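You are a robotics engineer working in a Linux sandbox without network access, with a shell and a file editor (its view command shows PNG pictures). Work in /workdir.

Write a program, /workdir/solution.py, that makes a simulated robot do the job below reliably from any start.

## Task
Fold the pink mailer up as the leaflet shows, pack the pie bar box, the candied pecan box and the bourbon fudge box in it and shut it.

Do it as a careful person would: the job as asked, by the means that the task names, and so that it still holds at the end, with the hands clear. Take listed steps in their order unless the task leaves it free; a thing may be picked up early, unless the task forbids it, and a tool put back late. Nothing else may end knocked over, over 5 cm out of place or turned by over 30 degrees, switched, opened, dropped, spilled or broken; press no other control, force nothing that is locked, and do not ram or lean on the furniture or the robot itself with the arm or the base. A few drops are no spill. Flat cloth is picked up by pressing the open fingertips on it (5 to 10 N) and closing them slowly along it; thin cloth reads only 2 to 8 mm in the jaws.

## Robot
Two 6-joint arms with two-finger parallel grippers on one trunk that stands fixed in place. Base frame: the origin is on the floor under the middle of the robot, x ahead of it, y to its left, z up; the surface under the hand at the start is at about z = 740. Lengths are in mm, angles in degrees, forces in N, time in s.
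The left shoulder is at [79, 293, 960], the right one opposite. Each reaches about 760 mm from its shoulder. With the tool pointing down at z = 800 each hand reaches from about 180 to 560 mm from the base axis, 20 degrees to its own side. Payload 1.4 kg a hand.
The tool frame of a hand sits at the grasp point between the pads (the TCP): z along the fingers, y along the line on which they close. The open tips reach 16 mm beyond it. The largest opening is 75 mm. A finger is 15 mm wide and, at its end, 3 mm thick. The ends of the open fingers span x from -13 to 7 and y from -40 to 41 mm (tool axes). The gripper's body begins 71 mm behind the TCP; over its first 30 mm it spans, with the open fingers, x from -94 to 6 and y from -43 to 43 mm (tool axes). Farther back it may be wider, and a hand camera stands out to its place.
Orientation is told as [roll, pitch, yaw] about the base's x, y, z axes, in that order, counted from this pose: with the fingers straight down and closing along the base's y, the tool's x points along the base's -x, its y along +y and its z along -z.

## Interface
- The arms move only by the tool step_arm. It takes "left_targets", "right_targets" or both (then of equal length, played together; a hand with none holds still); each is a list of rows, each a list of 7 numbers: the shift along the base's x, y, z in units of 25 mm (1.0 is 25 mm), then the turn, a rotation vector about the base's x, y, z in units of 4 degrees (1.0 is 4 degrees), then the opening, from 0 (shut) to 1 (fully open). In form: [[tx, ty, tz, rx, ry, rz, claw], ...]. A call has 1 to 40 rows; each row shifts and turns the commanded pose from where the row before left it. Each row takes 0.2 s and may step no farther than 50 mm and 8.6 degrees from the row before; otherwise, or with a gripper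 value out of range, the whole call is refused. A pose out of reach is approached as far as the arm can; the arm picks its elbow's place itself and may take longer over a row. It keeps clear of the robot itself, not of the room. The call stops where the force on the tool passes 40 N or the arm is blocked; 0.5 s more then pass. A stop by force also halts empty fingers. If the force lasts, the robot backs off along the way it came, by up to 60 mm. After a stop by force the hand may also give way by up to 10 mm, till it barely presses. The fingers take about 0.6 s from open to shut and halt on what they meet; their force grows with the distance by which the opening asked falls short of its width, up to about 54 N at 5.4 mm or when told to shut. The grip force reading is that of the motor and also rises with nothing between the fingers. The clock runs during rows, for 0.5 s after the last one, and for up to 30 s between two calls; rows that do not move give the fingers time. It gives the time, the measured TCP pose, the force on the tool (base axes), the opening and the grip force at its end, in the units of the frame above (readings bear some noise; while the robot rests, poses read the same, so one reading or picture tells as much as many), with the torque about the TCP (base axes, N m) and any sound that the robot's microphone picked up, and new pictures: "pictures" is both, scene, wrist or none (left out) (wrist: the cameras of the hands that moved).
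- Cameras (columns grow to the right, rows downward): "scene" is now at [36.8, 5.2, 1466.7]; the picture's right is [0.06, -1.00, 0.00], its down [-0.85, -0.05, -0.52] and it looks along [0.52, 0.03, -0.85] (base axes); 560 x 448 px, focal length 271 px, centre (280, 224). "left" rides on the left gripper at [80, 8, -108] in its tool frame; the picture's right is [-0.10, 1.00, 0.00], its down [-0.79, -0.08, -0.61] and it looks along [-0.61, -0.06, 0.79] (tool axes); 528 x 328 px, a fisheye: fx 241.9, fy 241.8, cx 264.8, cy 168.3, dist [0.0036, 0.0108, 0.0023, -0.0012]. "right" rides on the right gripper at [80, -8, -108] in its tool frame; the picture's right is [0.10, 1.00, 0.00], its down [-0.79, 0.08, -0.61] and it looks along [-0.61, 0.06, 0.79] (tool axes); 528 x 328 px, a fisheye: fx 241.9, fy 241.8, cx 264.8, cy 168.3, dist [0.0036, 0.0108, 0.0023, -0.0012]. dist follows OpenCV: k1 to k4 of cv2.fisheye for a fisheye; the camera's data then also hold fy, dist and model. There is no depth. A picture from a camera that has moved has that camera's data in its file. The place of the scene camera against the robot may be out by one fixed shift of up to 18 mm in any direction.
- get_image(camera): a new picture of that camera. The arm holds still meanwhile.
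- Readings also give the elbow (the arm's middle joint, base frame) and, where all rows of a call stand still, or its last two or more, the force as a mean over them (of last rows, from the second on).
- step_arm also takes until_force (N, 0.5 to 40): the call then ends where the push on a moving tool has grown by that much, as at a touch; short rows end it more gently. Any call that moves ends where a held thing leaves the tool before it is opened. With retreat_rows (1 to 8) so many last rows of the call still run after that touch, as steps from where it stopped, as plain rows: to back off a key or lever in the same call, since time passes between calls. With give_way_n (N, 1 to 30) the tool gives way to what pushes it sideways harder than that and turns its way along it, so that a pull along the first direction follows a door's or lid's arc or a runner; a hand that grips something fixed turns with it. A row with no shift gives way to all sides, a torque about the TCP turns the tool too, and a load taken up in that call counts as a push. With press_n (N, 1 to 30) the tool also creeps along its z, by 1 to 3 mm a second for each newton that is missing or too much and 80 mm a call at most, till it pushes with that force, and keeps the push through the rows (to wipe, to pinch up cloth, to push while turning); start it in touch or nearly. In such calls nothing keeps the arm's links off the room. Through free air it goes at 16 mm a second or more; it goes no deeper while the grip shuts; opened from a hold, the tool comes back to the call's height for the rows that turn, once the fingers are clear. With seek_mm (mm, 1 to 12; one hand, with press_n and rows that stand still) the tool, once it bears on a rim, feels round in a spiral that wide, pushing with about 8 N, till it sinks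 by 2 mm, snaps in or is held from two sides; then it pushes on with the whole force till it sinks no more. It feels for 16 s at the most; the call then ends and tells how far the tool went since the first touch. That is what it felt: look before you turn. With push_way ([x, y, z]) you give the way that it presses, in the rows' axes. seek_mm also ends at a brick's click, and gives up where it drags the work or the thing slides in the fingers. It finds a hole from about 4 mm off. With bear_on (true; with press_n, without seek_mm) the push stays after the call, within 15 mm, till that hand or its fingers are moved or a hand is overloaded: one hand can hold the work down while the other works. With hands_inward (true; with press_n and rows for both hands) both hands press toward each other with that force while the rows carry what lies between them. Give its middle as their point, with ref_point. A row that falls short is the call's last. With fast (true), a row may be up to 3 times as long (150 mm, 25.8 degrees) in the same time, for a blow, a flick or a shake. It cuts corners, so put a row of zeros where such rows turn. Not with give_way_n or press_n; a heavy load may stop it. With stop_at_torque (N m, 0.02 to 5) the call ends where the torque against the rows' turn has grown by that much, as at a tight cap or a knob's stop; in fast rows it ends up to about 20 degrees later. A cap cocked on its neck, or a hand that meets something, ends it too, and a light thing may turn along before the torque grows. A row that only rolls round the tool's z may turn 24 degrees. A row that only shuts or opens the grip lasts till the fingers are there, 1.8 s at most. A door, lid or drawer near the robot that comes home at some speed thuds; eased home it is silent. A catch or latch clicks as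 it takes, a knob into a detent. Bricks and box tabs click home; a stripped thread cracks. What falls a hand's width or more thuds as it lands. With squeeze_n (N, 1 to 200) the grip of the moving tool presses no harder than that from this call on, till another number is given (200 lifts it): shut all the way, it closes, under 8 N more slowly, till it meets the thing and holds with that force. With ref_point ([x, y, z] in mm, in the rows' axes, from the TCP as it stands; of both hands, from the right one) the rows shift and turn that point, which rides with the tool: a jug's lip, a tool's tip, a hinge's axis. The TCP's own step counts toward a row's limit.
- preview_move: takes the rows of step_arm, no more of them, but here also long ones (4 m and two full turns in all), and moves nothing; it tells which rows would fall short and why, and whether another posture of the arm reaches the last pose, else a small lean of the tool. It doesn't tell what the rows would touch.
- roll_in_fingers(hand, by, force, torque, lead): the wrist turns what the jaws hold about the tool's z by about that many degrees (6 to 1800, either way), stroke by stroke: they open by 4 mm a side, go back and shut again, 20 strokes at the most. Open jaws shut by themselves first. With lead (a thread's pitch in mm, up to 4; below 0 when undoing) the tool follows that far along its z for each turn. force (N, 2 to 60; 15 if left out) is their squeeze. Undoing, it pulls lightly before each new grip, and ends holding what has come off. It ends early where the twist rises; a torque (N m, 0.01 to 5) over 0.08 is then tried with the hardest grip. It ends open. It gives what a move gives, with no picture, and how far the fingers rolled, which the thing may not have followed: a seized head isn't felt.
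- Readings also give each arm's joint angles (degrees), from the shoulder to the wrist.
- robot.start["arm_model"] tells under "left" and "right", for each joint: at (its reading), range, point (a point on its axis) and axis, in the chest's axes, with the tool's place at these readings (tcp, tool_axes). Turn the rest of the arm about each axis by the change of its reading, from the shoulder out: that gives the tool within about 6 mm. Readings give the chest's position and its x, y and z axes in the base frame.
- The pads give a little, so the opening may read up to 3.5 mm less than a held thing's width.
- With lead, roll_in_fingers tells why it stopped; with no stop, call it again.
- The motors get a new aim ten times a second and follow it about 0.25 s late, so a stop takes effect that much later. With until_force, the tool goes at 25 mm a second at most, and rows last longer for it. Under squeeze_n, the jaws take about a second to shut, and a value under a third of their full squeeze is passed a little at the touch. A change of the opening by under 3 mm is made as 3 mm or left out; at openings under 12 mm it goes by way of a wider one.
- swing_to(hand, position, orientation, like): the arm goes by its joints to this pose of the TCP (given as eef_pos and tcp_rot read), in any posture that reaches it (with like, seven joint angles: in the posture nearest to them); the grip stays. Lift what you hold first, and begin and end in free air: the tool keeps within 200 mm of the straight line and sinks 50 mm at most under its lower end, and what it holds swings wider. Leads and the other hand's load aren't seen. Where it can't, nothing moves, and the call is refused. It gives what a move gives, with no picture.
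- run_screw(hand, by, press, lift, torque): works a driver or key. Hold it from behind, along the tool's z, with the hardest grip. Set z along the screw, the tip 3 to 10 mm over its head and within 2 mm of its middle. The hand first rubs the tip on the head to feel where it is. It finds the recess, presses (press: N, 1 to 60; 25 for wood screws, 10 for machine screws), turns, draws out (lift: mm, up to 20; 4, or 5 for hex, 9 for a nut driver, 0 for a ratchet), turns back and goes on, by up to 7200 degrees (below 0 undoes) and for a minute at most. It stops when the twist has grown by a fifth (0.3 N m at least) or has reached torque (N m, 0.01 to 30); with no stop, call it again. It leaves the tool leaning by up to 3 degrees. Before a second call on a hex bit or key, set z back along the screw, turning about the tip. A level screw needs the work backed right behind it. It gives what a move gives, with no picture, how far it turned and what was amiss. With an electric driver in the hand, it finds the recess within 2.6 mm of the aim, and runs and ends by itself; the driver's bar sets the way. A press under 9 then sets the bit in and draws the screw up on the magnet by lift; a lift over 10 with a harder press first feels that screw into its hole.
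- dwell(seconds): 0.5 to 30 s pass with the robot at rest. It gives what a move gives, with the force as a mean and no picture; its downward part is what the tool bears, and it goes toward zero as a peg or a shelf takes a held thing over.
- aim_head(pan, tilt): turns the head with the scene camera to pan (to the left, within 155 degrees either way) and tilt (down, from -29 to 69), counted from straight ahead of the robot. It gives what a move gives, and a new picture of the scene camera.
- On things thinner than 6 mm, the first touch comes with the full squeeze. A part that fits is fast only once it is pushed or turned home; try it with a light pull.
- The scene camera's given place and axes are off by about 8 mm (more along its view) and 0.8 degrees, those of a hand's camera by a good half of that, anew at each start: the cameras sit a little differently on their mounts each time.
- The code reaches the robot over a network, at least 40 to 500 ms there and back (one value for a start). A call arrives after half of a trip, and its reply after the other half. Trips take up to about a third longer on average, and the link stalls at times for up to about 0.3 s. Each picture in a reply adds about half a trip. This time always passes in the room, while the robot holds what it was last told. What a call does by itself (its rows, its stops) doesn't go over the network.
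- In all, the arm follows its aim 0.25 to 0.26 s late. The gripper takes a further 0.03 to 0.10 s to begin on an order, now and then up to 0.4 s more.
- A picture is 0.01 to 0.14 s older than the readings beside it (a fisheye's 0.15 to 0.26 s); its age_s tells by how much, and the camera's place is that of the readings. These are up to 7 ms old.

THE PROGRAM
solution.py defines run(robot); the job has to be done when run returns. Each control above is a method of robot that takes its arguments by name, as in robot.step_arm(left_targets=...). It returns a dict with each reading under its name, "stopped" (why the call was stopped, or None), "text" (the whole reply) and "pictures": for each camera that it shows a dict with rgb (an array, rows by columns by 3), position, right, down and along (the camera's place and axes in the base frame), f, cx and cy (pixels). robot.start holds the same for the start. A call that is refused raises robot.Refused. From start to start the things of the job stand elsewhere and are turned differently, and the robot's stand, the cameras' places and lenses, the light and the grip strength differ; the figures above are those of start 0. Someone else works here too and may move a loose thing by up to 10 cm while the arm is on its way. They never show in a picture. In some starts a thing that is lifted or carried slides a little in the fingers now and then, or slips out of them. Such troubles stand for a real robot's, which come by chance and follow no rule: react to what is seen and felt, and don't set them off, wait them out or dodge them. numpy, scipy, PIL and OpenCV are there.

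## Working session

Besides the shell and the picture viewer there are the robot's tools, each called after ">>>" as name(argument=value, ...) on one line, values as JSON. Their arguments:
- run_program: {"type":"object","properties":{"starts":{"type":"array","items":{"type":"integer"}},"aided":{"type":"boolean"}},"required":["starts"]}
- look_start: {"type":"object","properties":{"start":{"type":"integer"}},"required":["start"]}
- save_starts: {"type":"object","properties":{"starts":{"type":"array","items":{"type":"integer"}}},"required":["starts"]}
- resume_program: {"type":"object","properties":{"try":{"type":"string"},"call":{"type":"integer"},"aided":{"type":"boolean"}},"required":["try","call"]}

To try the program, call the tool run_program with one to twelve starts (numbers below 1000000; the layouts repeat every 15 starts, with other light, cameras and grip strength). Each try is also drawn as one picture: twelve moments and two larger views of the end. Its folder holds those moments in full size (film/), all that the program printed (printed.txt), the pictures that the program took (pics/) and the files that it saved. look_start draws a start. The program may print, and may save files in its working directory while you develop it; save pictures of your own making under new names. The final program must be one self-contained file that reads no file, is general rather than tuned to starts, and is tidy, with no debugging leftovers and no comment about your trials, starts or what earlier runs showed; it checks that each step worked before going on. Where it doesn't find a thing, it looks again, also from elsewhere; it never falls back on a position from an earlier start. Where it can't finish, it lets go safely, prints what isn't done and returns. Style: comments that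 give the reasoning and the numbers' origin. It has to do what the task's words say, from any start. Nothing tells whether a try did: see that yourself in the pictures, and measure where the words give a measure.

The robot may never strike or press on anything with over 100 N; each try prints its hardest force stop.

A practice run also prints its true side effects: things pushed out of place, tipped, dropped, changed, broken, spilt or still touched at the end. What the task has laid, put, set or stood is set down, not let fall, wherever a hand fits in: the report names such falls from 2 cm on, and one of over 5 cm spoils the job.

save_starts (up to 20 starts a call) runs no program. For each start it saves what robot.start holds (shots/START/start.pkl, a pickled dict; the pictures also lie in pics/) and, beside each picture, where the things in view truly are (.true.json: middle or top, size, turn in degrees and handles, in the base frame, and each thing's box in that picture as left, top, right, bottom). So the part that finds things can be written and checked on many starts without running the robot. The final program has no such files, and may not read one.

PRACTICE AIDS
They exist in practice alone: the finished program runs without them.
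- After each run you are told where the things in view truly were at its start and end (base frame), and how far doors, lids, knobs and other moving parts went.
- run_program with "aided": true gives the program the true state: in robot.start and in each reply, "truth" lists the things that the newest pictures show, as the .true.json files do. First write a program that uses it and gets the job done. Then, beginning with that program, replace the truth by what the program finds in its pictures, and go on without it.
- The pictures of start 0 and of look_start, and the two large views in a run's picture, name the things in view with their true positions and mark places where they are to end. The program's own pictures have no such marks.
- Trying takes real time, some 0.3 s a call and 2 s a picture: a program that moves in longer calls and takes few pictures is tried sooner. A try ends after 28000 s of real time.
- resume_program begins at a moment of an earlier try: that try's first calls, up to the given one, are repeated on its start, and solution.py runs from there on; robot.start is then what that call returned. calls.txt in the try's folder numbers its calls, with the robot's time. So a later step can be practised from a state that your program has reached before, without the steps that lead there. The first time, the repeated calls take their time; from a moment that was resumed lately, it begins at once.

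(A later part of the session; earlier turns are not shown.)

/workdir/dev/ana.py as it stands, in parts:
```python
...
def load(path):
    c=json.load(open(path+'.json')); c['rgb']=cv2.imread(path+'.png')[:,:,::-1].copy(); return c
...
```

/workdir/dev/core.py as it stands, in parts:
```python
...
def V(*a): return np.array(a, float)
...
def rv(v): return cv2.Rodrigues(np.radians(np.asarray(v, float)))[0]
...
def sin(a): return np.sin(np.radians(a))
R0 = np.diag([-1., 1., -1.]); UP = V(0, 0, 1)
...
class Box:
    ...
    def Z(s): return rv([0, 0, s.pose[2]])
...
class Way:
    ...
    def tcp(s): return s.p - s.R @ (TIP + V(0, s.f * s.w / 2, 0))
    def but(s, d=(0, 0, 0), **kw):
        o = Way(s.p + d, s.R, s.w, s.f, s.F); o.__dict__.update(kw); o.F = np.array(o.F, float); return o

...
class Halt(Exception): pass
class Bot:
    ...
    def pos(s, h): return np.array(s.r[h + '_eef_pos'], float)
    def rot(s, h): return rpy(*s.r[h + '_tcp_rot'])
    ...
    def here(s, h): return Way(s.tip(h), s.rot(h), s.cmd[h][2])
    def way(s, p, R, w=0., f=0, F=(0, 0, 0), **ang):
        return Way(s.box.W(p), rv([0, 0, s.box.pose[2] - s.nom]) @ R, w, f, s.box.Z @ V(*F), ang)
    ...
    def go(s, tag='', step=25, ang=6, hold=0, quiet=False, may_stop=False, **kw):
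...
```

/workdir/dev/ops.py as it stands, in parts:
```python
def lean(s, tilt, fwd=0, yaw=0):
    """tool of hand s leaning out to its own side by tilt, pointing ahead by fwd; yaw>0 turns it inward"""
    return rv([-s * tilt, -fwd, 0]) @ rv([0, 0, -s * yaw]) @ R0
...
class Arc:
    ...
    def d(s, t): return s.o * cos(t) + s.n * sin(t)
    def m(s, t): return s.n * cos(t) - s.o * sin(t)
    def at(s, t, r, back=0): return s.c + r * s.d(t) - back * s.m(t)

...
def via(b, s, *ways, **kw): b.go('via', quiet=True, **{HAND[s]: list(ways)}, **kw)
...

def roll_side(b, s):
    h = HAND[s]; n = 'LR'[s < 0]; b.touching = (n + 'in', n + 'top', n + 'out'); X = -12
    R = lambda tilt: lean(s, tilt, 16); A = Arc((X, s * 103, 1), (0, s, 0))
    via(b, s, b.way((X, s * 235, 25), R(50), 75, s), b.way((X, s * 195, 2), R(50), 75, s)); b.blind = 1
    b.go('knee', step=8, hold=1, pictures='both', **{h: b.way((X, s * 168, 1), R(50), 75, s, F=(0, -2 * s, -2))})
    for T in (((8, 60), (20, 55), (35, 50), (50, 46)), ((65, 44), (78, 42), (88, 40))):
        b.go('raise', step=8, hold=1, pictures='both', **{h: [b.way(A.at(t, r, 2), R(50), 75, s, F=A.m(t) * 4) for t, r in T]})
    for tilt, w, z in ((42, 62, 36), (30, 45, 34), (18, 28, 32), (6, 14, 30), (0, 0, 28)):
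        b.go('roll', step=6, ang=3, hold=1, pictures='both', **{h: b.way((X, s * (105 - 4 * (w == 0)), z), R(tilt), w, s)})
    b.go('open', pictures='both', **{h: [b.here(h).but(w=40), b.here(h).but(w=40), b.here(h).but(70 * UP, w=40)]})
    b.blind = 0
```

>>> resume_program(try="031_start10", call=81, aided=true)

```text
start 10: the program ran to its end; ended at 227 s after 16 calls; force stops 1, the hardest at 40 N; side effects: pie box is still touched; picture: runs/034_start10/film.png
truly, at the start (base frame, mm): pink mailer middle [403.0, 2.0, 741.0], turned -95.0 degrees; pie bar box middle [452.0, 451.0, 750.0], turned -39.0 degrees; pink mailer inside top [407.0, 2.0, 743.0], turned -95.0 degrees; candied pecan box middle [526.0, 282.0, 750.0], turned -170.0 degrees; bourbon fudge box middle [488.0, -385.0, 750.0], turned -78.0 degrees; pink mailer left front ear middle [320.0, 139.0, 741.0], turned to -0.0 degrees (shut 90.0, open 0.0); pink mailer left inner wall middle [421.0, 206.0, 741.0], turned to 0.0 degrees (shut 90.0, open 0.0); pink mailer left wall top middle [418.0, 171.0, 741.0], turned to 0.0 degrees (shut 90.0, open 0.0); pink mailer left outer wall middle [415.0, 137.0, 741.0], turned to 0.0 degrees (shut 90.0, open 0.0); pink mailer right front ear middle [297.0, -117.0, 741.0], turned to -0.0 degrees (shut 90.0, open 0.0); pink mailer front wall middle [308.0, 11.0, 741.0], turned to 0.0 degrees (shut 90.0, open 0.0); pink mailer left back ear middle [508.0, 122.0, 741.0], turned to 0.0 degrees (shut 90.0, open 0.0); pink mailer right outer wall middle [390.0, -132.0, 741.0], turned to 0.0 degrees (shut 90.0, open 0.0); pink mailer right wall top middle [387.0, -167.0, 741.0], turned to 0.0 degrees (shut 90.0, open 0.0);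 pink mailer right inner wall middle [384.0, -201.0, 741.0], turned to 0.0 degrees (shut 90.0, open 0.0); pink mailer back wall middle [498.0, -7.0, 741.0], turned to -0.0 degrees (shut 90.0, open 0.0)
truly, at the end (base frame, mm): pink mailer middle [436.0, -4.0, 741.0], turned -90.0 degrees; pink mailer inside top [440.0, -4.0, 743.0], turned -90.0 degrees; candied pecan box middle [519.0, 301.0, 750.0], turned 177.0 degrees; bourbon fudge box middle [488.0, -380.0, 750.0], turned -82.0 degrees; pink mailer right inner wall middle [436.0, -173.0, 774.0], turned to 86.7 degrees (shut 90.0, open 0.0); pink mailer right wall top middle [436.0, -174.0, 742.0], turned to 10.9 degrees (shut 90.0, open 0.0); pink mailer right outer wall middle [436.0, -139.0, 742.0], turned to 0.0 degrees (shut 90.0, open 0.0); pink mailer front wall middle [355.0, -4.0, 768.0], turned to 58.5 degrees (shut 90.0, open 0.0); pink mailer right front ear middle [381.0, -107.0, 782.0], turned to 83.6 degrees (shut 90.0, open 0.0); pink mailer left front ear middle [379.0, 102.0, 782.0], turned to 77.7 degrees (shut 90.0, open 0.0); pink mailer right back ear middle [488.0, -108.0, 781.0], turned to 80.2 degrees (shut 90.0, open 0.0); pink mailer back wall middle [514.0, -3.0, 770.0], turned to 63.3 degrees (shut 90.0, open 0.0); pink mailer left back ear middle [488.0, 103.0, 781.0], turned to 77.4 degrees (shut 90.0, open 0.0); pink mailer left outer wall middle [435.0, 131.0, 742.0], turned to 0.1 degrees (shut 90.0, open 0.0); pink mailer left wall top middle [435.0, 166.0, 742.0], turned to -0.1 degrees (shut 90.0, open 0.0); pink mailer right lid wing middle [548.0, -119.0, 859.0], turned to 0.0 degrees (shut 90.0, open 0.0)
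truly, parts that move: pink mailer left front ear turns from 90 (shut) to 0 (open) degrees: -0 at the start, -0 to 77.8 on the way, 77.7 at the end; pink mailer left inner wall turns from 90 (shut) to 0 (open) degrees: 0 at the start, 0 to 0 on the way, 0 at the end; pink mailer left wall top turns from 90 (shut) to 0 (open) degrees: 0 at the start, -0.1 to 0 on the way, -0.1 at the end; pink mailer left outer wall turns from 90 (shut) to 0 (open) degrees: 0 at the start, 0 to 0.1 on the way, 0.1 at the end; pink mailer right front ear turns from 90 (shut) to 0 (open) degrees: -0 at the start, -0 to 83.7 on the way, 83.6 at the end; pink mailer front wall turns from 90 (shut) to 0 (open) degrees: 0 at the start, 0 to 58.5 on the way, 58.5 at the end; pink mailer left back ear turns from 90 (shut) to 0 (open) degrees: 0 at the start, 0 to 77.5 on the way, 77.4 at the end; pink mailer right outer wall turns from 90 (shut) to 0 (open) degrees: 0 at the start, -0.1 to 2 on the way, 0 at the end
83 edge touch r[-4,-220,4]F[-2,-1,9] M434,-2,0 Lbe=78 Lfe=78 Rbe=80 Rfe=84 bw=63 fw=58 lid=9
84 edge push r[-5,-210,3]F[-1,-13,14] M434,-2,0 Lbe=78 Lfe=78 Rbe=80 Rfe=84 bw=63 fw=58 lid=9
   z0 1.8 off -1.0 dz -2.0
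85 prise r[-3,-204,21]F[4,-10,-2] M434,-2,0 Lbe=78 Lfe=78 Rbe=80 Rfe=84 Rin=6 Rtop=6 bw=63 fw=58 lid=9
86 prise r[-4,-194,43]F[-1,-11,3] M434,-2,0 Lbe=78 Lfe=78 Rbe=80 Rfe=84 Rin=21 Rtop=15 bw=63 fw=58
87 prise r[-4,-175,58]F[-0,-9,10] M434,-2,0 Lbe=78 Lfe=78 Rbe=80 Rfe=84 Rin=54 Rtop=6 bw=63 fw=58
88 prise r[-5,-140,64]F[-1,-1,14] M434,-2,0 Lbe=78 Lfe=78 Rbe=80 Rfe=84 Rin=97 bw=63 fw=58
89 off r[-2,-246,81]F[-4,-0,-0] M434,-2,0 Lbe=78 Lfe=78 Rbe=80 Rfe=84 Rin=50 bw=63 fw=58
91 edge r[-4,-171,36]F[-0,-2,2] M434,-2,0 Lbe=78 Lfe=78 Rbe=80 Rfe=84 Rin=86 Rout=2 Rtop=6 bw=63 fw=58
92 fold r[-5,-145,22]F[-0,-3,3] M434,-2,0 Lbe=78 Lfe=78 Rbe=80 Rfe=84 Rin=140 Rtop=10 bw=63 fw=58
93 fold r[-6,-139,8]F[0,-7,10] M434,-2,0 Lbe=78 Lfe=78 Rbe=80 Rfe=84 Rin=154 Rtop=26 bw=63 fw=58
94 press r[-6,-140,6]F[0,-10,19] M434,-2,0 Lbe=78 Lfe=78 Rbe=80 Rfe=84 Rin=154 Rtop=26 bw=63 fw=58
95 back r[-2,-217,40]F[-0,0,0] M434,-2,0 Lbe=78 Lfe=78 Rbe=80 Rfe=84 Rin=87 Rtop=11 bw=63 fw=58 lid=9
97 knee r[-20,-162,33]F[0,-5,5] M436,-4,0 Lbe=77 Lfe=78 Rbe=80 Rfe=84 Rin=87 Rtop=11 bw=63 fw=58 stopped in row 5 (right hand): the force on the tool passed its limit at 40 N (the readings are from after the stop); the commande
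HALT knee
```

```bash
cd /workdir
python3 - <<'E'
s=open('dev/ops.py').read()
a=s.index("def roll_side")
s=s[:a]+'''def lift_side(b, s):
    h = HAND[s]; n = 'LR'[s < 0]; b.touching = (n + 'in', n + 'top', n + 'out'); X = -12
    A = Arc((X, s * 103, 1), (0, s, 0)); R = lambda tilt: lean(s, tilt, 10)
    def W(t, w, up=40): d = 92 + t * .42; return b.way(A.at(t, 70) + up * A.d(d), R(90 - d), w, F=A.m(t) * 3 * (t > 0), **{n + 'out': t, n + 'in': d - t - 11})
    via(b, s, b.way((X, s * 215, 90), R(10), 40), W(0, 40, 85), W(0, 40))
    b.go('pinch', hold=2, squeeze_n=15, **{h: W(0, 0)})
    b.go('lift', step=8, hold=1, pictures='both', **{h: [W(t, 0) for t in (15, 30, 45)]})
    b.go('let go', step=12, pictures='both', squeeze_n=200, **{h: [b.here(h).but(w=40), b.way((X, s * 145, 75), R(0), 60), b.way((X, s * 150, 115), R(5), 60, **{n + 'out': 20, n + 'in': 85})]})

def roll_side(b, s):
    h = HAND[s]; n = 'LR'[s < 0]; b.touching = (n + 'in', n + 'top', n + 'out'); X = -12
    R = lambda tilt: lean(s, tilt, 16); A = Arc((X, s * 103, 1), (0, s, 0))
    via(b, s, b.way((X, s * 225, 90), R(30), 75, s), b.way((X, s * 215, 20), R(50), 75, s), b.way((X, s * 185, 8), R(50), 75, s)); b.blind = 1
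    for T in (((8, 62), (20, 55), (35, 50), (50, 46)), ((65, 44), (78, 42), (88, 40))):
        b.go('raise', step=8, hold=1, pictures='both', **{h: [b.way(A.at(t, r, 2), R(50), 75, s, F=A.m(t) * 3 * (t > 10)) for t, r in T]})
    for tilt, w, z in ((42, 62, 36), (30, 45, 34), (18, 28, 32), (6, 14, 30), (0, 0, 28)):
        b.go('roll', step=6, ang=3, hold=1, pictures='both', **{h: b.way((X, s * (105 - 4 * (w == 0)), z), R(tilt), w, s)})
    b.go('open', pictures='both', **{h: [b.here(h).but(w=40), b.here(h).but(w=40), b.here(h).but(70 * UP, w=40)]})
    b.blind = 0
'''
open('dev/ops.py','w').write(s)
E
cat > dev/e17.py <<'E'
def job(b):
    lift_side(b, -1); roll_side(b, -1)
E
./mk e17 10 34 95
```

```text
  ! 96 via l body-Lfe 8@0 /9
time 27
```

>>> resume_program(try="034_start10", call=95, aided=true)

```text
start 10: the program ran to its end; ended at 247 s after 9 calls; force stops 0; side effects: pie box is still touched; pie box right inner is still touched; picture: runs/035_start10/film.png
truly, at the start (base frame, mm): pink mailer middle [403.0, 2.0, 741.0], turned -95.0 degrees; pie bar box middle [452.0, 451.0, 750.0], turned -39.0 degrees; pink mailer inside top [407.0, 2.0, 743.0], turned -95.0 degrees; candied pecan box middle [526.0, 282.0, 750.0], turned -170.0 degrees; bourbon fudge box middle [488.0, -385.0, 750.0], turned -78.0 degrees; pink mailer left front ear middle [320.0, 139.0, 741.0], turned to -0.0 degrees (shut 90.0, open 0.0); pink mailer left inner wall middle [421.0, 206.0, 741.0], turned to 0.0 degrees (shut 90.0, open 0.0); pink mailer left wall top middle [418.0, 171.0, 741.0], turned to 0.0 degrees (shut 90.0, open 0.0); pink mailer left outer wall middle [415.0, 137.0, 741.0], turned to 0.0 degrees (shut 90.0, open 0.0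); pink mailer right front ear middle [297.0, -117.0, 741.0], turned to -0.0 degrees (shut 90.0, open 0.0); pink mailer front wall middle [308.0, 11.0, 741.0], turned to 0.0 degrees (shut 90.0, open 0.0); pink mailer left back ear middle [508.0, 122.0, 741.0], turned to 0.0 degrees (shut 90.0, open 0.0); pink mailer right outer wall middle [390.0, -132.0, 741.0], turned to 0.0 degrees (shut 90.0, open 0.0); pink mailer right wall top middle [387.0, -167.0, 741.0], turned to 0.0 degrees (shut 90.0, open 0.0); pink mailer right inner wall middle [384.0, -201.0, 741.0], turned to 0.0 degrees (shut 90.0, open 0.0); pink mailer back wall middle [498.0, -7.0, 741.0], turned to -0.0 degrees (shut 90.0, open 0.0)
truly, at the end (base frame, mm): pink mailer middle [435.0, 2.0, 741.0], turned -89.0 degrees; pie bar box middle [452.0, 451.0, 750.0], turned -39.0 degrees; pink mailer inside top [439.0, 2.0, 743.0], turned -89.0 degrees; candied pecan box middle [519.0, 301.0, 750.0], turned 177.0 degrees; bourbon fudge box middle [488.0, -380.0, 750.0], turned -82.0 degrees; pink mailer right wall top middle [436.0, -93.0, 808.0], turned to 6.3 degrees (shut 90.0, open 0.0); pink mailer right inner wall middle [436.0, -61.0, 808.0], turned to 80.9 degrees (shut 90.0, open 0.0); pink mailer right outer wall middle [436.0, -97.0, 773.0], turned to 97.0 degrees (shut 90.0, open 0.0); pink mailer right front ear middle [382.0, -90.0, 781.0], turned to 108.0 degrees (shut 90.0, open 0.0); pink mailer front wall middle [356.0, 1.0, 769.0], turned to 61.8 degrees (shut 90.0, open 0.0); pink mailer right back ear middle [489.0, -89.0, 781.0], turned to 106.8 degrees (shut 90.0, open 0.0); pink mailer left front ear middle [380.0, 107.0, 781.0], turned to 77.7 degrees (shut 90.0, open 0.0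); pink mailer back wall middle [513.0, 3.0, 770.0], turned to 63.7 degrees (shut 90.0, open 0.0); pink mailer left back ear middle [486.0, 109.0, 781.0], turned to 77.4 degrees (shut 90.0, open 0.0); pink mailer left outer wall middle [433.0, 137.0, 742.0], turned to 0.0 degrees (shut 90.0, open 0.0); pink mailer right lid wing middle [548.0, -112.0, 859.0], turned to 0.0 degrees (shut 90.0, open 0.0)
truly, parts that move: pink mailer left front ear turns from 90 (shut) to 0 (open) degrees: -0 at the start, -0 to 77.8 on the way, 77.7 at the end; pink mailer left inner wall turns from 90 (shut) to 0 (open) degrees: 0 at the start, 0 to 0 on the way, 0 at the end; pink mailer left wall top turns from 90 (shut) to 0 (open) degrees: 0 at the start, -0.1 to 0 on the way, -0.1 at the end; pink mailer left outer wall turns from 90 (shut) to 0 (open) degrees: 0 at the start, 0 to 0 on the way, 0 at the end; pink mailer right front ear turns from 90 (shut) to 0 (open) degrees: -0 at the start, -0 to 109.1 on the way, 108 at the end; pink mailer front wall turns from 90 (shut) to 0 (open) degrees: 0 at the start, 0 to 61.9 on the way, 61.8 at the end; pink mailer left back ear turns from 90 (shut) to 0 (open) degrees: 0 at the start, 0 to 77.5 on the way, 77.4 at the end; pink mailer right outer wall turns from 90 (shut) to 0 (open) degrees: 0 at the start, -0.1 to 97.9 on the way, 97 at the end
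97 pinch r[-16,-169,42]F[-5,-1,-1] M434,-2,0 Lbe=78 Lfe=78 Rbe=80 Rfe=84 Rin=83 Rtop=9 bw=63 fw=58
98 lift r[-18,-131,87]F[-7,-5,-2] M434,-2,0 Lbe=78 Lfe=78 Rbe=80 Rfe=84 Rin=56 Rout=46 Rtop=9 bw=63 fw=58
99 let go r[-15,-147,114]F[0,0,-3] M434,-2,0 Lbe=78 Lfe=78 Rbe=80 Rfe=84 Rin=72 Rout=19 Rtop=11 bw=63 fw=58
101 raise r[-20,-116,59]F[-1,-14,6] M435,-2,0 Lbe=77 Lfe=78 Rbe=80 Rfe=84 Rin=87 Rout=36 Rtop=5 bw=63 fw=58
102 raise r[-20,-80,69]F[-2,-4,2] M435,-2,1 Lbe=77 Lfe=78 Rbe=85 Rfe=92 Rin=82 Rout=81 Rtop=8 bw=63 fw=58
103 roll r[-18,-78,60]F[-1,-2,-0] M435,-2,1 Lbe=77 Lfe=78 Rbe=89 Rfe=99 Rin=79 Rout=89 Rtop=8 bw=63 fw=59
104 roll r[-17,-76,63]F[0,-3,5] M435,2,1 Lbe=77 Lfe=78 Rbe=108 Rfe=109 Rin=84 Rout=98 Rtop=3 bw=64 fw=62 stopped in row 5 (right hand): the held thing left the tool; the commanded pose is now the measured one
HALT roll
```

```bash
cd /workdir && ./m.py 35 98r 101-104r 104s c=3 crop=200,150,400,310; python3 - <<'E'
import pickle
L=pickle.load(open('runs/035_start10/log.pkl','rb'))
for r in L: print(r['n'],r['tag'],r['right_width'],r['right_gripper_force'],r['right_tcp_rot'])
E
```

```text
96 via 39.5 0.0 [-1.5, -9.8, 0.4]
97 pinch 2.4 18.7 [-1.7, -9.7, -0.4]
98 lift 2.4 18.3 [-19.9, -9.1, 1.8]
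99 let go 60.2 0.0 [5.0, -9.7, -0.6]
100 via 74.9 0.0 [51.2, -14.0, -6.4]
101 raise 74.9 0.7 [49.2, -13.2, -7.8]
102 raise 74.9 0.4 [50.6, -14.2, -6.6]
103 roll 62.6 1.6 [43.7, -14.0, -5.0]
104 roll 40.6 4.2 [35.8, -13.6, -3.6]
```

View /workdir/tmp/a.png

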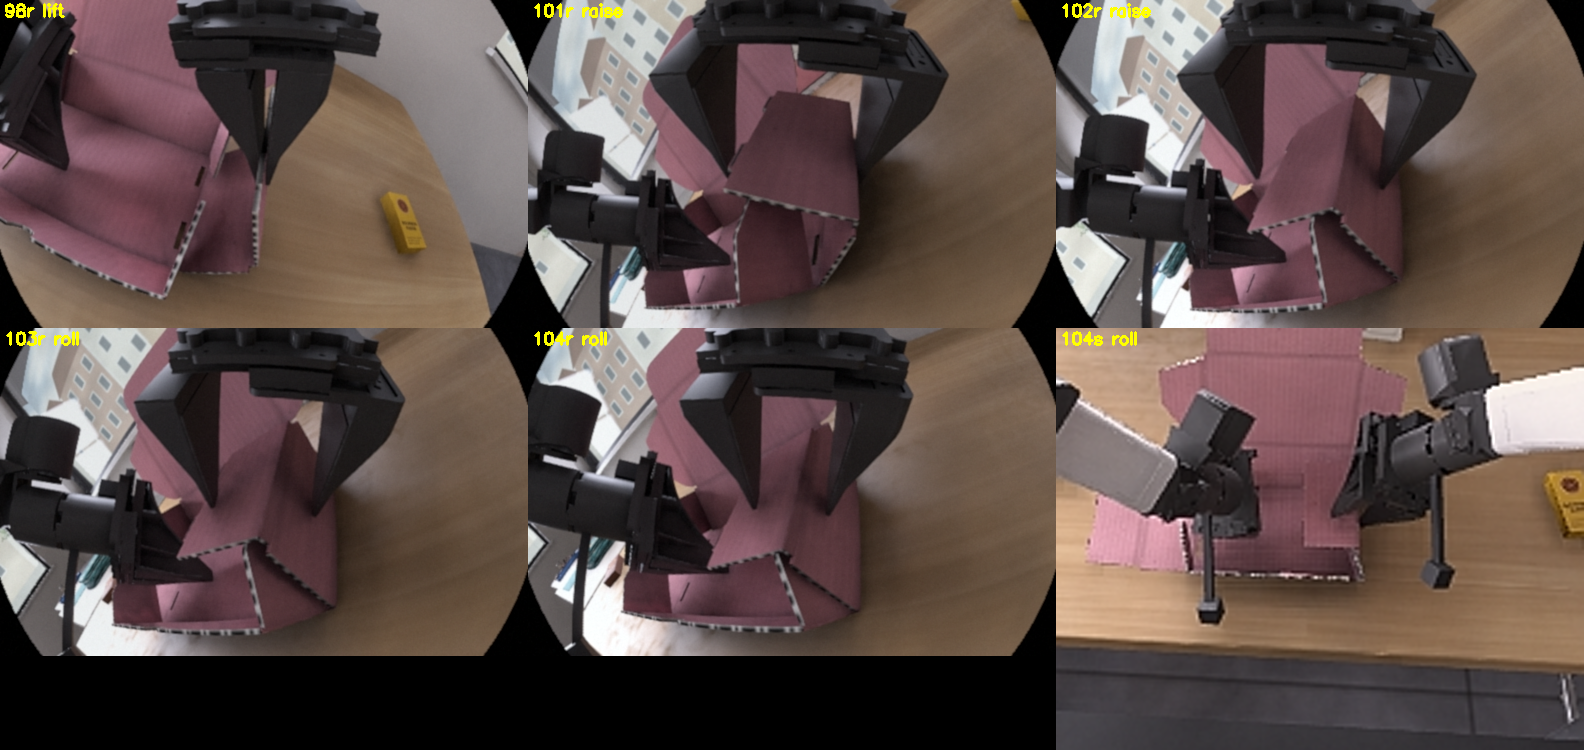

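```bash
cd /workdir
python3 - <<'E'
s=open('dev/ops.py').read()
a=s.index("def roll_side")
s=s[:a]+'''def track(b, s, ways, tag, gain=.8, most=40, **kw):
    """follows the ways one by one; what the fingertip lags is added to the next command"""
    h = HAND[s]; off = np.zeros(3)
    for w in ways:
        b.go(tag, hold=1, may_stop=True, **{h: w.but(off)}, **kw)
        if b.r['stopped'] and 'held thing' not in b.r['stopped']: raise Halt(tag)
        if b.r['stopped']: b.go(tag, hold=1, may_stop=True, **{h: w.but(off)}, **kw)
        e = w.tcp() - b.pos(h); z = b.rot(h)[:, 2]; e = e - .6 * z * (e @ z)
        off = off + gain * e; off *= min(1, most / max(np.linalg.norm(off), 1e-6))
        if not b.dry: print('    w %.1f g %.0f' % (b.r[h + '_width'], b.r[h + '_gripper_force']), 'err', b.box.Z.T @ (b.pos(h) - w.tcp()))

def roll_side(b, s):
    h = HAND[s]; n = 'LR'[s < 0]; b.touching = (n + 'in', n + 'top', n + 'out'); X = -6
    R = lambda tilt: rv([0, 0, -s * 16 * sin(tilt) * 0]) @ rv([-s * tilt, 0, 0]) @ rv([0, -16, 0]) @ R0; A = Arc((X, s * 103, 1), (0, s, 0))
    via(b, s, b.way((X, s * 225, 90), R(30), 75, s), b.way((X, s * 215, 20), R(50), 75, s), b.way((X, s * 185, 8), R(50), 75, s)); b.blind = 1
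    b.go('raise', step=8, hold=1, pictures='both', **{h: [b.way(A.at(t, r, 2), R(50), 75, s, F=A.m(t) * 3 * (t > 10)) for t, r in ((6, 62), (18, 55), (35, 50), (50, 46), (65, 42), (78, 38))]})
    track(b, s, [b.way((X, s * y, z), R(tilt), w, s) for tilt, w, y, z in ((48, 68, 110, 36), (42, 60, 109, 36), (35, 53, 109, 35), (27, 45, 108, 33), (19, 37, 108, 31), (11, 28, 107, 29), (5, 19, 106, 27), (0, 12, 105, 26), (0, 0, 100, 26))], 'roll', step=6, ang=3, pictures='both')
    b.go('open', pictures='both', **{h: [b.here(h).but(w=40), b.here(h).but(w=40), b.here(h).but(70 * UP, w=40)]})
    b.blind = 0
'''
open('dev/ops.py','w').write(s)
E
cat > dev/e17.py <<'E'
def job(b):
    roll_side(b, -1)
E
./mk e17 10 35 99
```

```text
time 22
```

```bash
cd /workdir && wc -l dev/*.py && cat mk
```

```text
   38 dev/ana.py
  183 dev/core.py
   92 dev/dry.py
   15 dev/e1.py
   12 dev/e10.py
   13 dev/e11.py
    4 dev/e12.py
    3 dev/e13.py
    4 dev/e14.py
    5 dev/e15.py
    2 dev/e16.py
    2 dev/e17.py
   23 dev/e2.py
   18 dev/e3.py
   24 dev/e4.py
   32 dev/e5.py
   12 dev/e6.py
   21 dev/e7.py
   22 dev/e8.py
   19 dev/e9.py
   38 dev/kin.py
   68 dev/lib0.py
  218 dev/ops.py
   16 dev/res.py
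  884 total
#!/bin/bash
# mk eN START [RUN CALL]
cd /workdir; f=$1; shift; cat dev/core.py dev/ops.py dev/$f.py > solution.py
[ -n "$3" ] && python3 dev/res.py $2 $3 >> solution.py
python3 dev/dry.py "$@" 2>&1 | grep -vE '^[0-9]+ ' | cut -c1-240
```

```bash
cd /workdir && cat dev/core.py
```

```text
import numpy as np, cv2, pickle
from scipy.spatial.transform import Rotation as Rot
np.set_printoptions(precision=1, suppress=True, linewidth=200)
def V(*a): return np.array(a, float)
def unit(v): return np.asarray(v, float) / np.linalg.norm(v)
def rv(v): return cv2.Rodrigues(np.radians(np.asarray(v, float)))[0]
def torv(R): return np.degrees(Rot.from_matrix(R).as_rotvec())
def cos(a): return np.cos(np.radians(a))
def sin(a): return np.sin(np.radians(a))
R0 = np.diag([-1., 1., -1.]); UP = V(0, 0, 1)
def rpy(r, p, y): return Rot.from_euler('xyz', [r, p, y], degrees=True).as_matrix() @ R0
def torpy(R): return Rot.from_matrix(R @ R0).as_euler('xyz', degrees=True)
SIDE = {'left': 1, 'right': -1}; HAND = {1: 'left', -1: 'right'}
TIP = V(1, 0, 16); TABLE = 740.; CARD = 2.6
KQ = V(300, 350, 400, 13, 15, 9)

def _panels():
    P = {'base': (None, None, None, [(-64, -103), (64, -103), (64, 103), (-64, 103)]),
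         'fw': ('base', (-64, 0), (-1, 0), [(-64, -100), (-64, 100), (-127, 100), (-127, 12), (-119, 7), (-117, 0), (-119, -7), (-127, -12), (-127, -100)]),
         'bw': ('base', (64, 0), (1, 0), [(64, -100), (127, -100), (127, 100), (64, 100)]),
         'lid': ('bw', (127, 0), (1, 0), [(127, -93), (251, -93), (251, 93), (127, 93)]),
         'tuck': ('lid', (251, 0), (1, 0), [(251, -87), (290, -87), (303, -78), (308, -62), (308, 62), (303, 78), (290, 87), (251, 87)])}
    for s, n in ((1, 'L'), (-1, 'R')):
        m = lambda pts: [(x, s * y) for x, y in pts]
        ear = [(66, 100), (125, 100), (122, 133), (110, 158), (66, 158)]
        P[n + 'fe'] = ('fw', (0, s * 100), (0, s), m([(-x, y) for x, y in ear]))
        P[n + 'be'] = ('bw', (0, s * 100), (0, s), m(ear))
        P[n + 'wing'] = ('lid', (0, s * 92), (0, s), m([(128, 92), (248, 92), (227, 146), (190, 146), (175, 142), (155, 130), (138, 113)]))
        P[n + 'out'] = ('base', (0, s * 103), (0, s), m([(-64, 103), (64, 103), (64, 166), (-64, 166)]))
        P[n + 'top'] = (n + 'out', (0, s * 166), (0, s), m([(-62, 166), (62, 166), (62, 173), (-62, 173)]))
        P[n + 'in'] = (n + 'top', (0, s * 173), (0, s), m([(-60, 173), (60, 173), (58, 233), (-58, 233)]))
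    return P
PANELS = _panels()
class Box:
    def __init__(s, x=0, y=0, yaw=0):
        s.pose = V(x, y, yaw); s.ang = {k: 0. for k in PANELS if k != 'base'}
    @property
    def Z(s): return rv([0, 0, s.pose[2]])
    def W(s, *p): return V(s.pose[0], s.pose[1], TABLE) + s.Z @ V(*p).reshape(3)
    def local(s, p): return s.Z.T @ (p - s.W(0, 0, 0))
    def frames(s, ang=None):
        ang = {**s.ang, **(ang or {})}; T = {}
        for k, (par, h, d, _) in PANELS.items():
            if par is None: T[k] = (np.eye(3), V(0, 0, CARD / 2)); continue
            R, t = T[par]; Q = rv(V(d[1], -d[0], 0) * ang[k]); h = V(*h, 0)
            T[k] = (R @ Q, t + R @ (h - Q @ h))
        return T
    def at(s, k, x, y, z=0., **ang):
        R, t = s.frames(ang)[k]; return R @ V(x, y, z) + t

class Arm:
    def __init__(s, start, h):
        m = start['arm_model'][h]; use = [i for i, r in enumerate(m['range']) if r[1] > r[0]]
        s.use = use
        C = np.array(start['chest axes'], float).T; o = np.array(start['chest position'], float)
        s.q0 = np.array(m['at'])[use]; s.lim = np.array(m['range'])[use]
        s.pt = np.array(m['point'])[use] @ C.T + o
        s.ax = np.array(m['axis'])[use] @ C.T; s.ax /= np.linalg.norm(s.ax, axis=1, keepdims=True)
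        s.p0 = C @ m['tcp'] + o; s.R0 = Rot.from_matrix(C @ np.array(m['tool_axes']).T).as_matrix()
    def fk(s, q):
        R = np.eye(3); t = np.zeros(3); pts = []; axs = []
        for a, p, d in zip(s.ax, s.pt, np.radians(q - s.q0)):
            pts.append(R @ p + t); axs.append(R @ a)
            Q = cv2.Rodrigues(a * d)[0]
            t = t + R @ (p - Q @ p); R = R @ Q
        return R @ s.p0 + t, R @ s.R0, np.array(pts), np.array(axs)
    def ik(s, p, R, q):
        q = np.array(q, float)
        for _ in range(40):
            pp, RR, pts, axs = s.fk(q)
            e = np.r_[p - pp, 200 * cv2.Rodrigues(R @ RR.T)[0].ravel()]
            if np.linalg.norm(e) < .05: break
            J = np.vstack([np.cross(axs, pp - pts).T, 200 * axs.T])
            d = np.degrees(np.linalg.solve(J.T @ J + 25 * np.eye(6), J.T @ e))
            q = np.clip(q + d * min(1, 20 / abs(d).max()), s.lim[:, 0], s.lim[:, 1])
        return q, np.linalg.norm(e)

class Way:
    """tip point p (base frame), tool axes R, opening w (mm), finger f (0: between), force F on the work"""
    def __init__(s, p, R, w=0., f=0, F=(0, 0, 0), ang=None):
        s.p = np.array(p, float); s.R = R; s.w = w; s.f = f; s.F = np.array(F, float); s.ang = ang or {}
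    def tcp(s): return s.p - s.R @ (TIP + V(0, s.f * s.w / 2, 0))
    def but(s, d=(0, 0, 0), **kw):
        o = Way(s.p + d, s.R, s.w, s.f, s.F); o.__dict__.update(kw); o.F = np.array(o.F, float); return o

SHORT = {'lid': 'lid', 'tuck flap': 'tuck', 'front wall': 'fw', 'back wall': 'bw'}
for sd in ('left', 'right'):
    for a, b_ in (('inner wall', 'in'), ('wall top', 'top'), ('outer wall', 'out'), ('lid wing', 'wing'), ('back ear', 'be'), ('front ear', 'fe')): SHORT[sd + ' ' + a] = sd[0].upper() + b_
RESUME = None
class Halt(Exception): pass
class Bot:
    def __init__(s, robot):
        s.robot = robot; s.r = robot.start; s.log = []; s.n = 0; s.T = {}; s.box = Box(); s.nom = 0; s.dry = type(robot).__name__ == 'Fake'
        s.arm = {h: Arm(robot.start, h) for h in SIDE}
        s.cmd = {h: [s.pos(h), s.rot(h), float(np.clip(s.r[h + '_width'], 0, 75))] for h in SIDE}
        s.note(s.r, True)
        if RESUME:
            s.n = RESUME['n']
            if not s.dry: s.cmd = {h: [V(*c[0]), np.array(c[1]), c[2]] for h, c in RESUME['cmd'].items()}
            s.box.ang.update(RESUME['ang']); s.box.pose = V(*RESUME['pose']); s.T.update(RESUME['T'])
        if s.dry: robot.bot = s
    def note(s, r, first=False):
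        if s.dry and not first: return
        for t in r.get('truth', []):
            s.T[t['name']] = t
            if t['name'] == 'pink mailer': s.box.pose = V(*t['centre'][:2], (t['yaw'] + 270) % 360 - 180)
            if 'now' in t: s.box.ang[SHORT[t['name'][12:]]] = t['now']
    def expect(s, pose=None, **ang):
        if s.dry:
            s.box.ang.update(ang)
            if pose is not None: s.box.pose = V(*pose)
    def pos(s, h): return np.array(s.r[h + '_eef_pos'], float)
    def rot(s, h): return rpy(*s.r[h + '_tcp_rot'])
    def F(s, h): return np.array(s.r[h + '_ft_force'], float)
    def q(s, h): return np.array(s.r[h + '_joint angles'], float)[s.arm[h].use]
    def tip(s, h, f=0): return s.pos(h) + s.rot(h) @ (TIP + V(0, f * s.r[h + '_width'] / 2, 0))
    def here(s, h): return Way(s.tip(h), s.rot(h), s.cmd[h][2])
    def way(s, p, R, w=0., f=0, F=(0, 0, 0), **ang):
        return Way(s.box.W(p), rv([0, 0, s.box.pose[2] - s.nom]) @ R, w, f, s.box.Z @ V(*F), ang)
    def tr(s):
        o = ''
        for t in s.r.get('truth', []):
            if t['name'] == 'pink mailer': o += f"M{t['centre'][0]:.0f},{t['centre'][1]:.0f},{t['yaw']+90:.0f}" + (f",t{t['tilt']}" if t['tilt'] else '') + ' '
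        return o + ' '.join(sorted(f"{SHORT[t['name'][12:]]}={t['now']:.0f}" for t in s.r.get('truth', []) if 'now' in t and abs(t['now']) > 1.5))
    def show(s, tag, hands):
        o = f"{s.n} {tag} "
        f = lambda v: ','.join(f'{x:.0f}' for x in v)
        if not s.dry:
            for h in hands: o += f"{h[0]}[{f(s.box.local(s.tip(h)))}]F[{f(s.F(h))}] "
            o += s.tr()
        print(o, *[l[:130] for l in s.r['text'].split('\n') if ' hand' in l or 'sound' in l or 'heard' in l or 'click' in l])
    def command(s, h, w, q):
        A = s.arm[h]; p, R = w.tcp(), w.R
        if not w.F.any() or s.dry: return p, R, q
        q, e = A.ik(p, R, q)
        p1, R1, pts, axs = A.fk(q)
        tau = np.cross(axs, (w.p - pts) / 1000) @ w.F
        p2, R2, _, _ = A.fk(q + np.degrees(tau / KQ))
        return p + p2 - p1, R2 @ R1.T @ R, q
    def go(s, tag='', step=25, ang=6, hold=0, quiet=False, may_stop=False, **kw):
        tg = {h: (t if isinstance(t, list) else [t]) for h in SIDE if (t := kw.pop(h, None)) is not None}
        kw = {a: v for a, v in kw.items() if v is not None}; s.tag = tag
        angs = []; rows = {h: [] for h in tg}; q = {h: s.q(h) for h in tg}
        for k in range(max(len(t) for t in tg.values())):
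            N = 1; d = {}
            for h, ts in tg.items():
                w = ts[min(k, len(ts) - 1)]
                p, R, q[h] = s.command(h, w, q[h])
                d[h] = (p - s.cmd[h][0], torv(R @ s.cmd[h][1].T), s.cmd[h][2], w.w)
                N = max(N, int(np.ceil(np.linalg.norm(d[h][0]) / step)), int(np.ceil(np.linalg.norm(d[h][1]) / ang)))
                s.cmd[h] = [p, R, w.w]
            new = {n: v for ts in tg.values() for n, v in ts[min(k, len(ts) - 1)].ang.items()}; old = {**s.box.ang, **(angs[-1] if angs else {})}
            angs += [{**old, **{n: old[n] + (v - old[n]) * (i + 1) / N for n, v in new.items()}} for i in range(N)]
            for h, (a, b, g0, g) in d.items():
                rows[h] += [list(map(float, np.r_[a / N / 25, b / N / 4, np.clip((g0 + (g - g0) * (i + 1) / N) / 75, 0, 1)])) for i in range(N)]
        for h in rows: rows[h] += [[0, 0, 0, 0, 0, 0, float(s.cmd[h][2] / 75)]] * hold
        N = len(rows[h])
        for k in range(0, N, 40):
            kk = dict(kw)
            if s.dry: kk['angs'] = angs[k:k + 40]
            if k + 40 < N: kk.pop('pictures', None)
            s.r = s.robot.step_arm(**{h + '_targets': v[k:k + 40] for h, v in rows.items()}, **kk); s.n += 1
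            if s.r['stopped'] or 'out of reach' in s.r['text']: break
        s.note(s.r)
        bad = s.r['stopped'] or 'out of reach' in s.r['text']
        if bad or not quiet: s.show(tag, tg)
        if bad:
            for h in tg: s.cmd[h][:2] = s.pos(h), s.rot(h)
        s.keep(s.r, tag)
        if bad and not may_stop: raise Halt(tag)
        return not bad
    def pic(s, cam, tag=''):
        r = s.robot.get_image(camera=cam); s.n += 1; s.keep(r, tag); s.note(r); return r
    def keep(s, r, tag):
        d = dict(r); d['n'] = s.n; d['tag'] = tag; d['cmd'] = {h: list(c) for h, c in s.cmd.items()}; s.log.append(d)
    def save(s):
        if not s.dry: pickle.dump(s.log, open('log.pkl', 'wb'))

def run(robot):
    b = Bot(robot)
    try: job(b)
    except Halt as e: print('HALT', e)
    finally: b.save()
```

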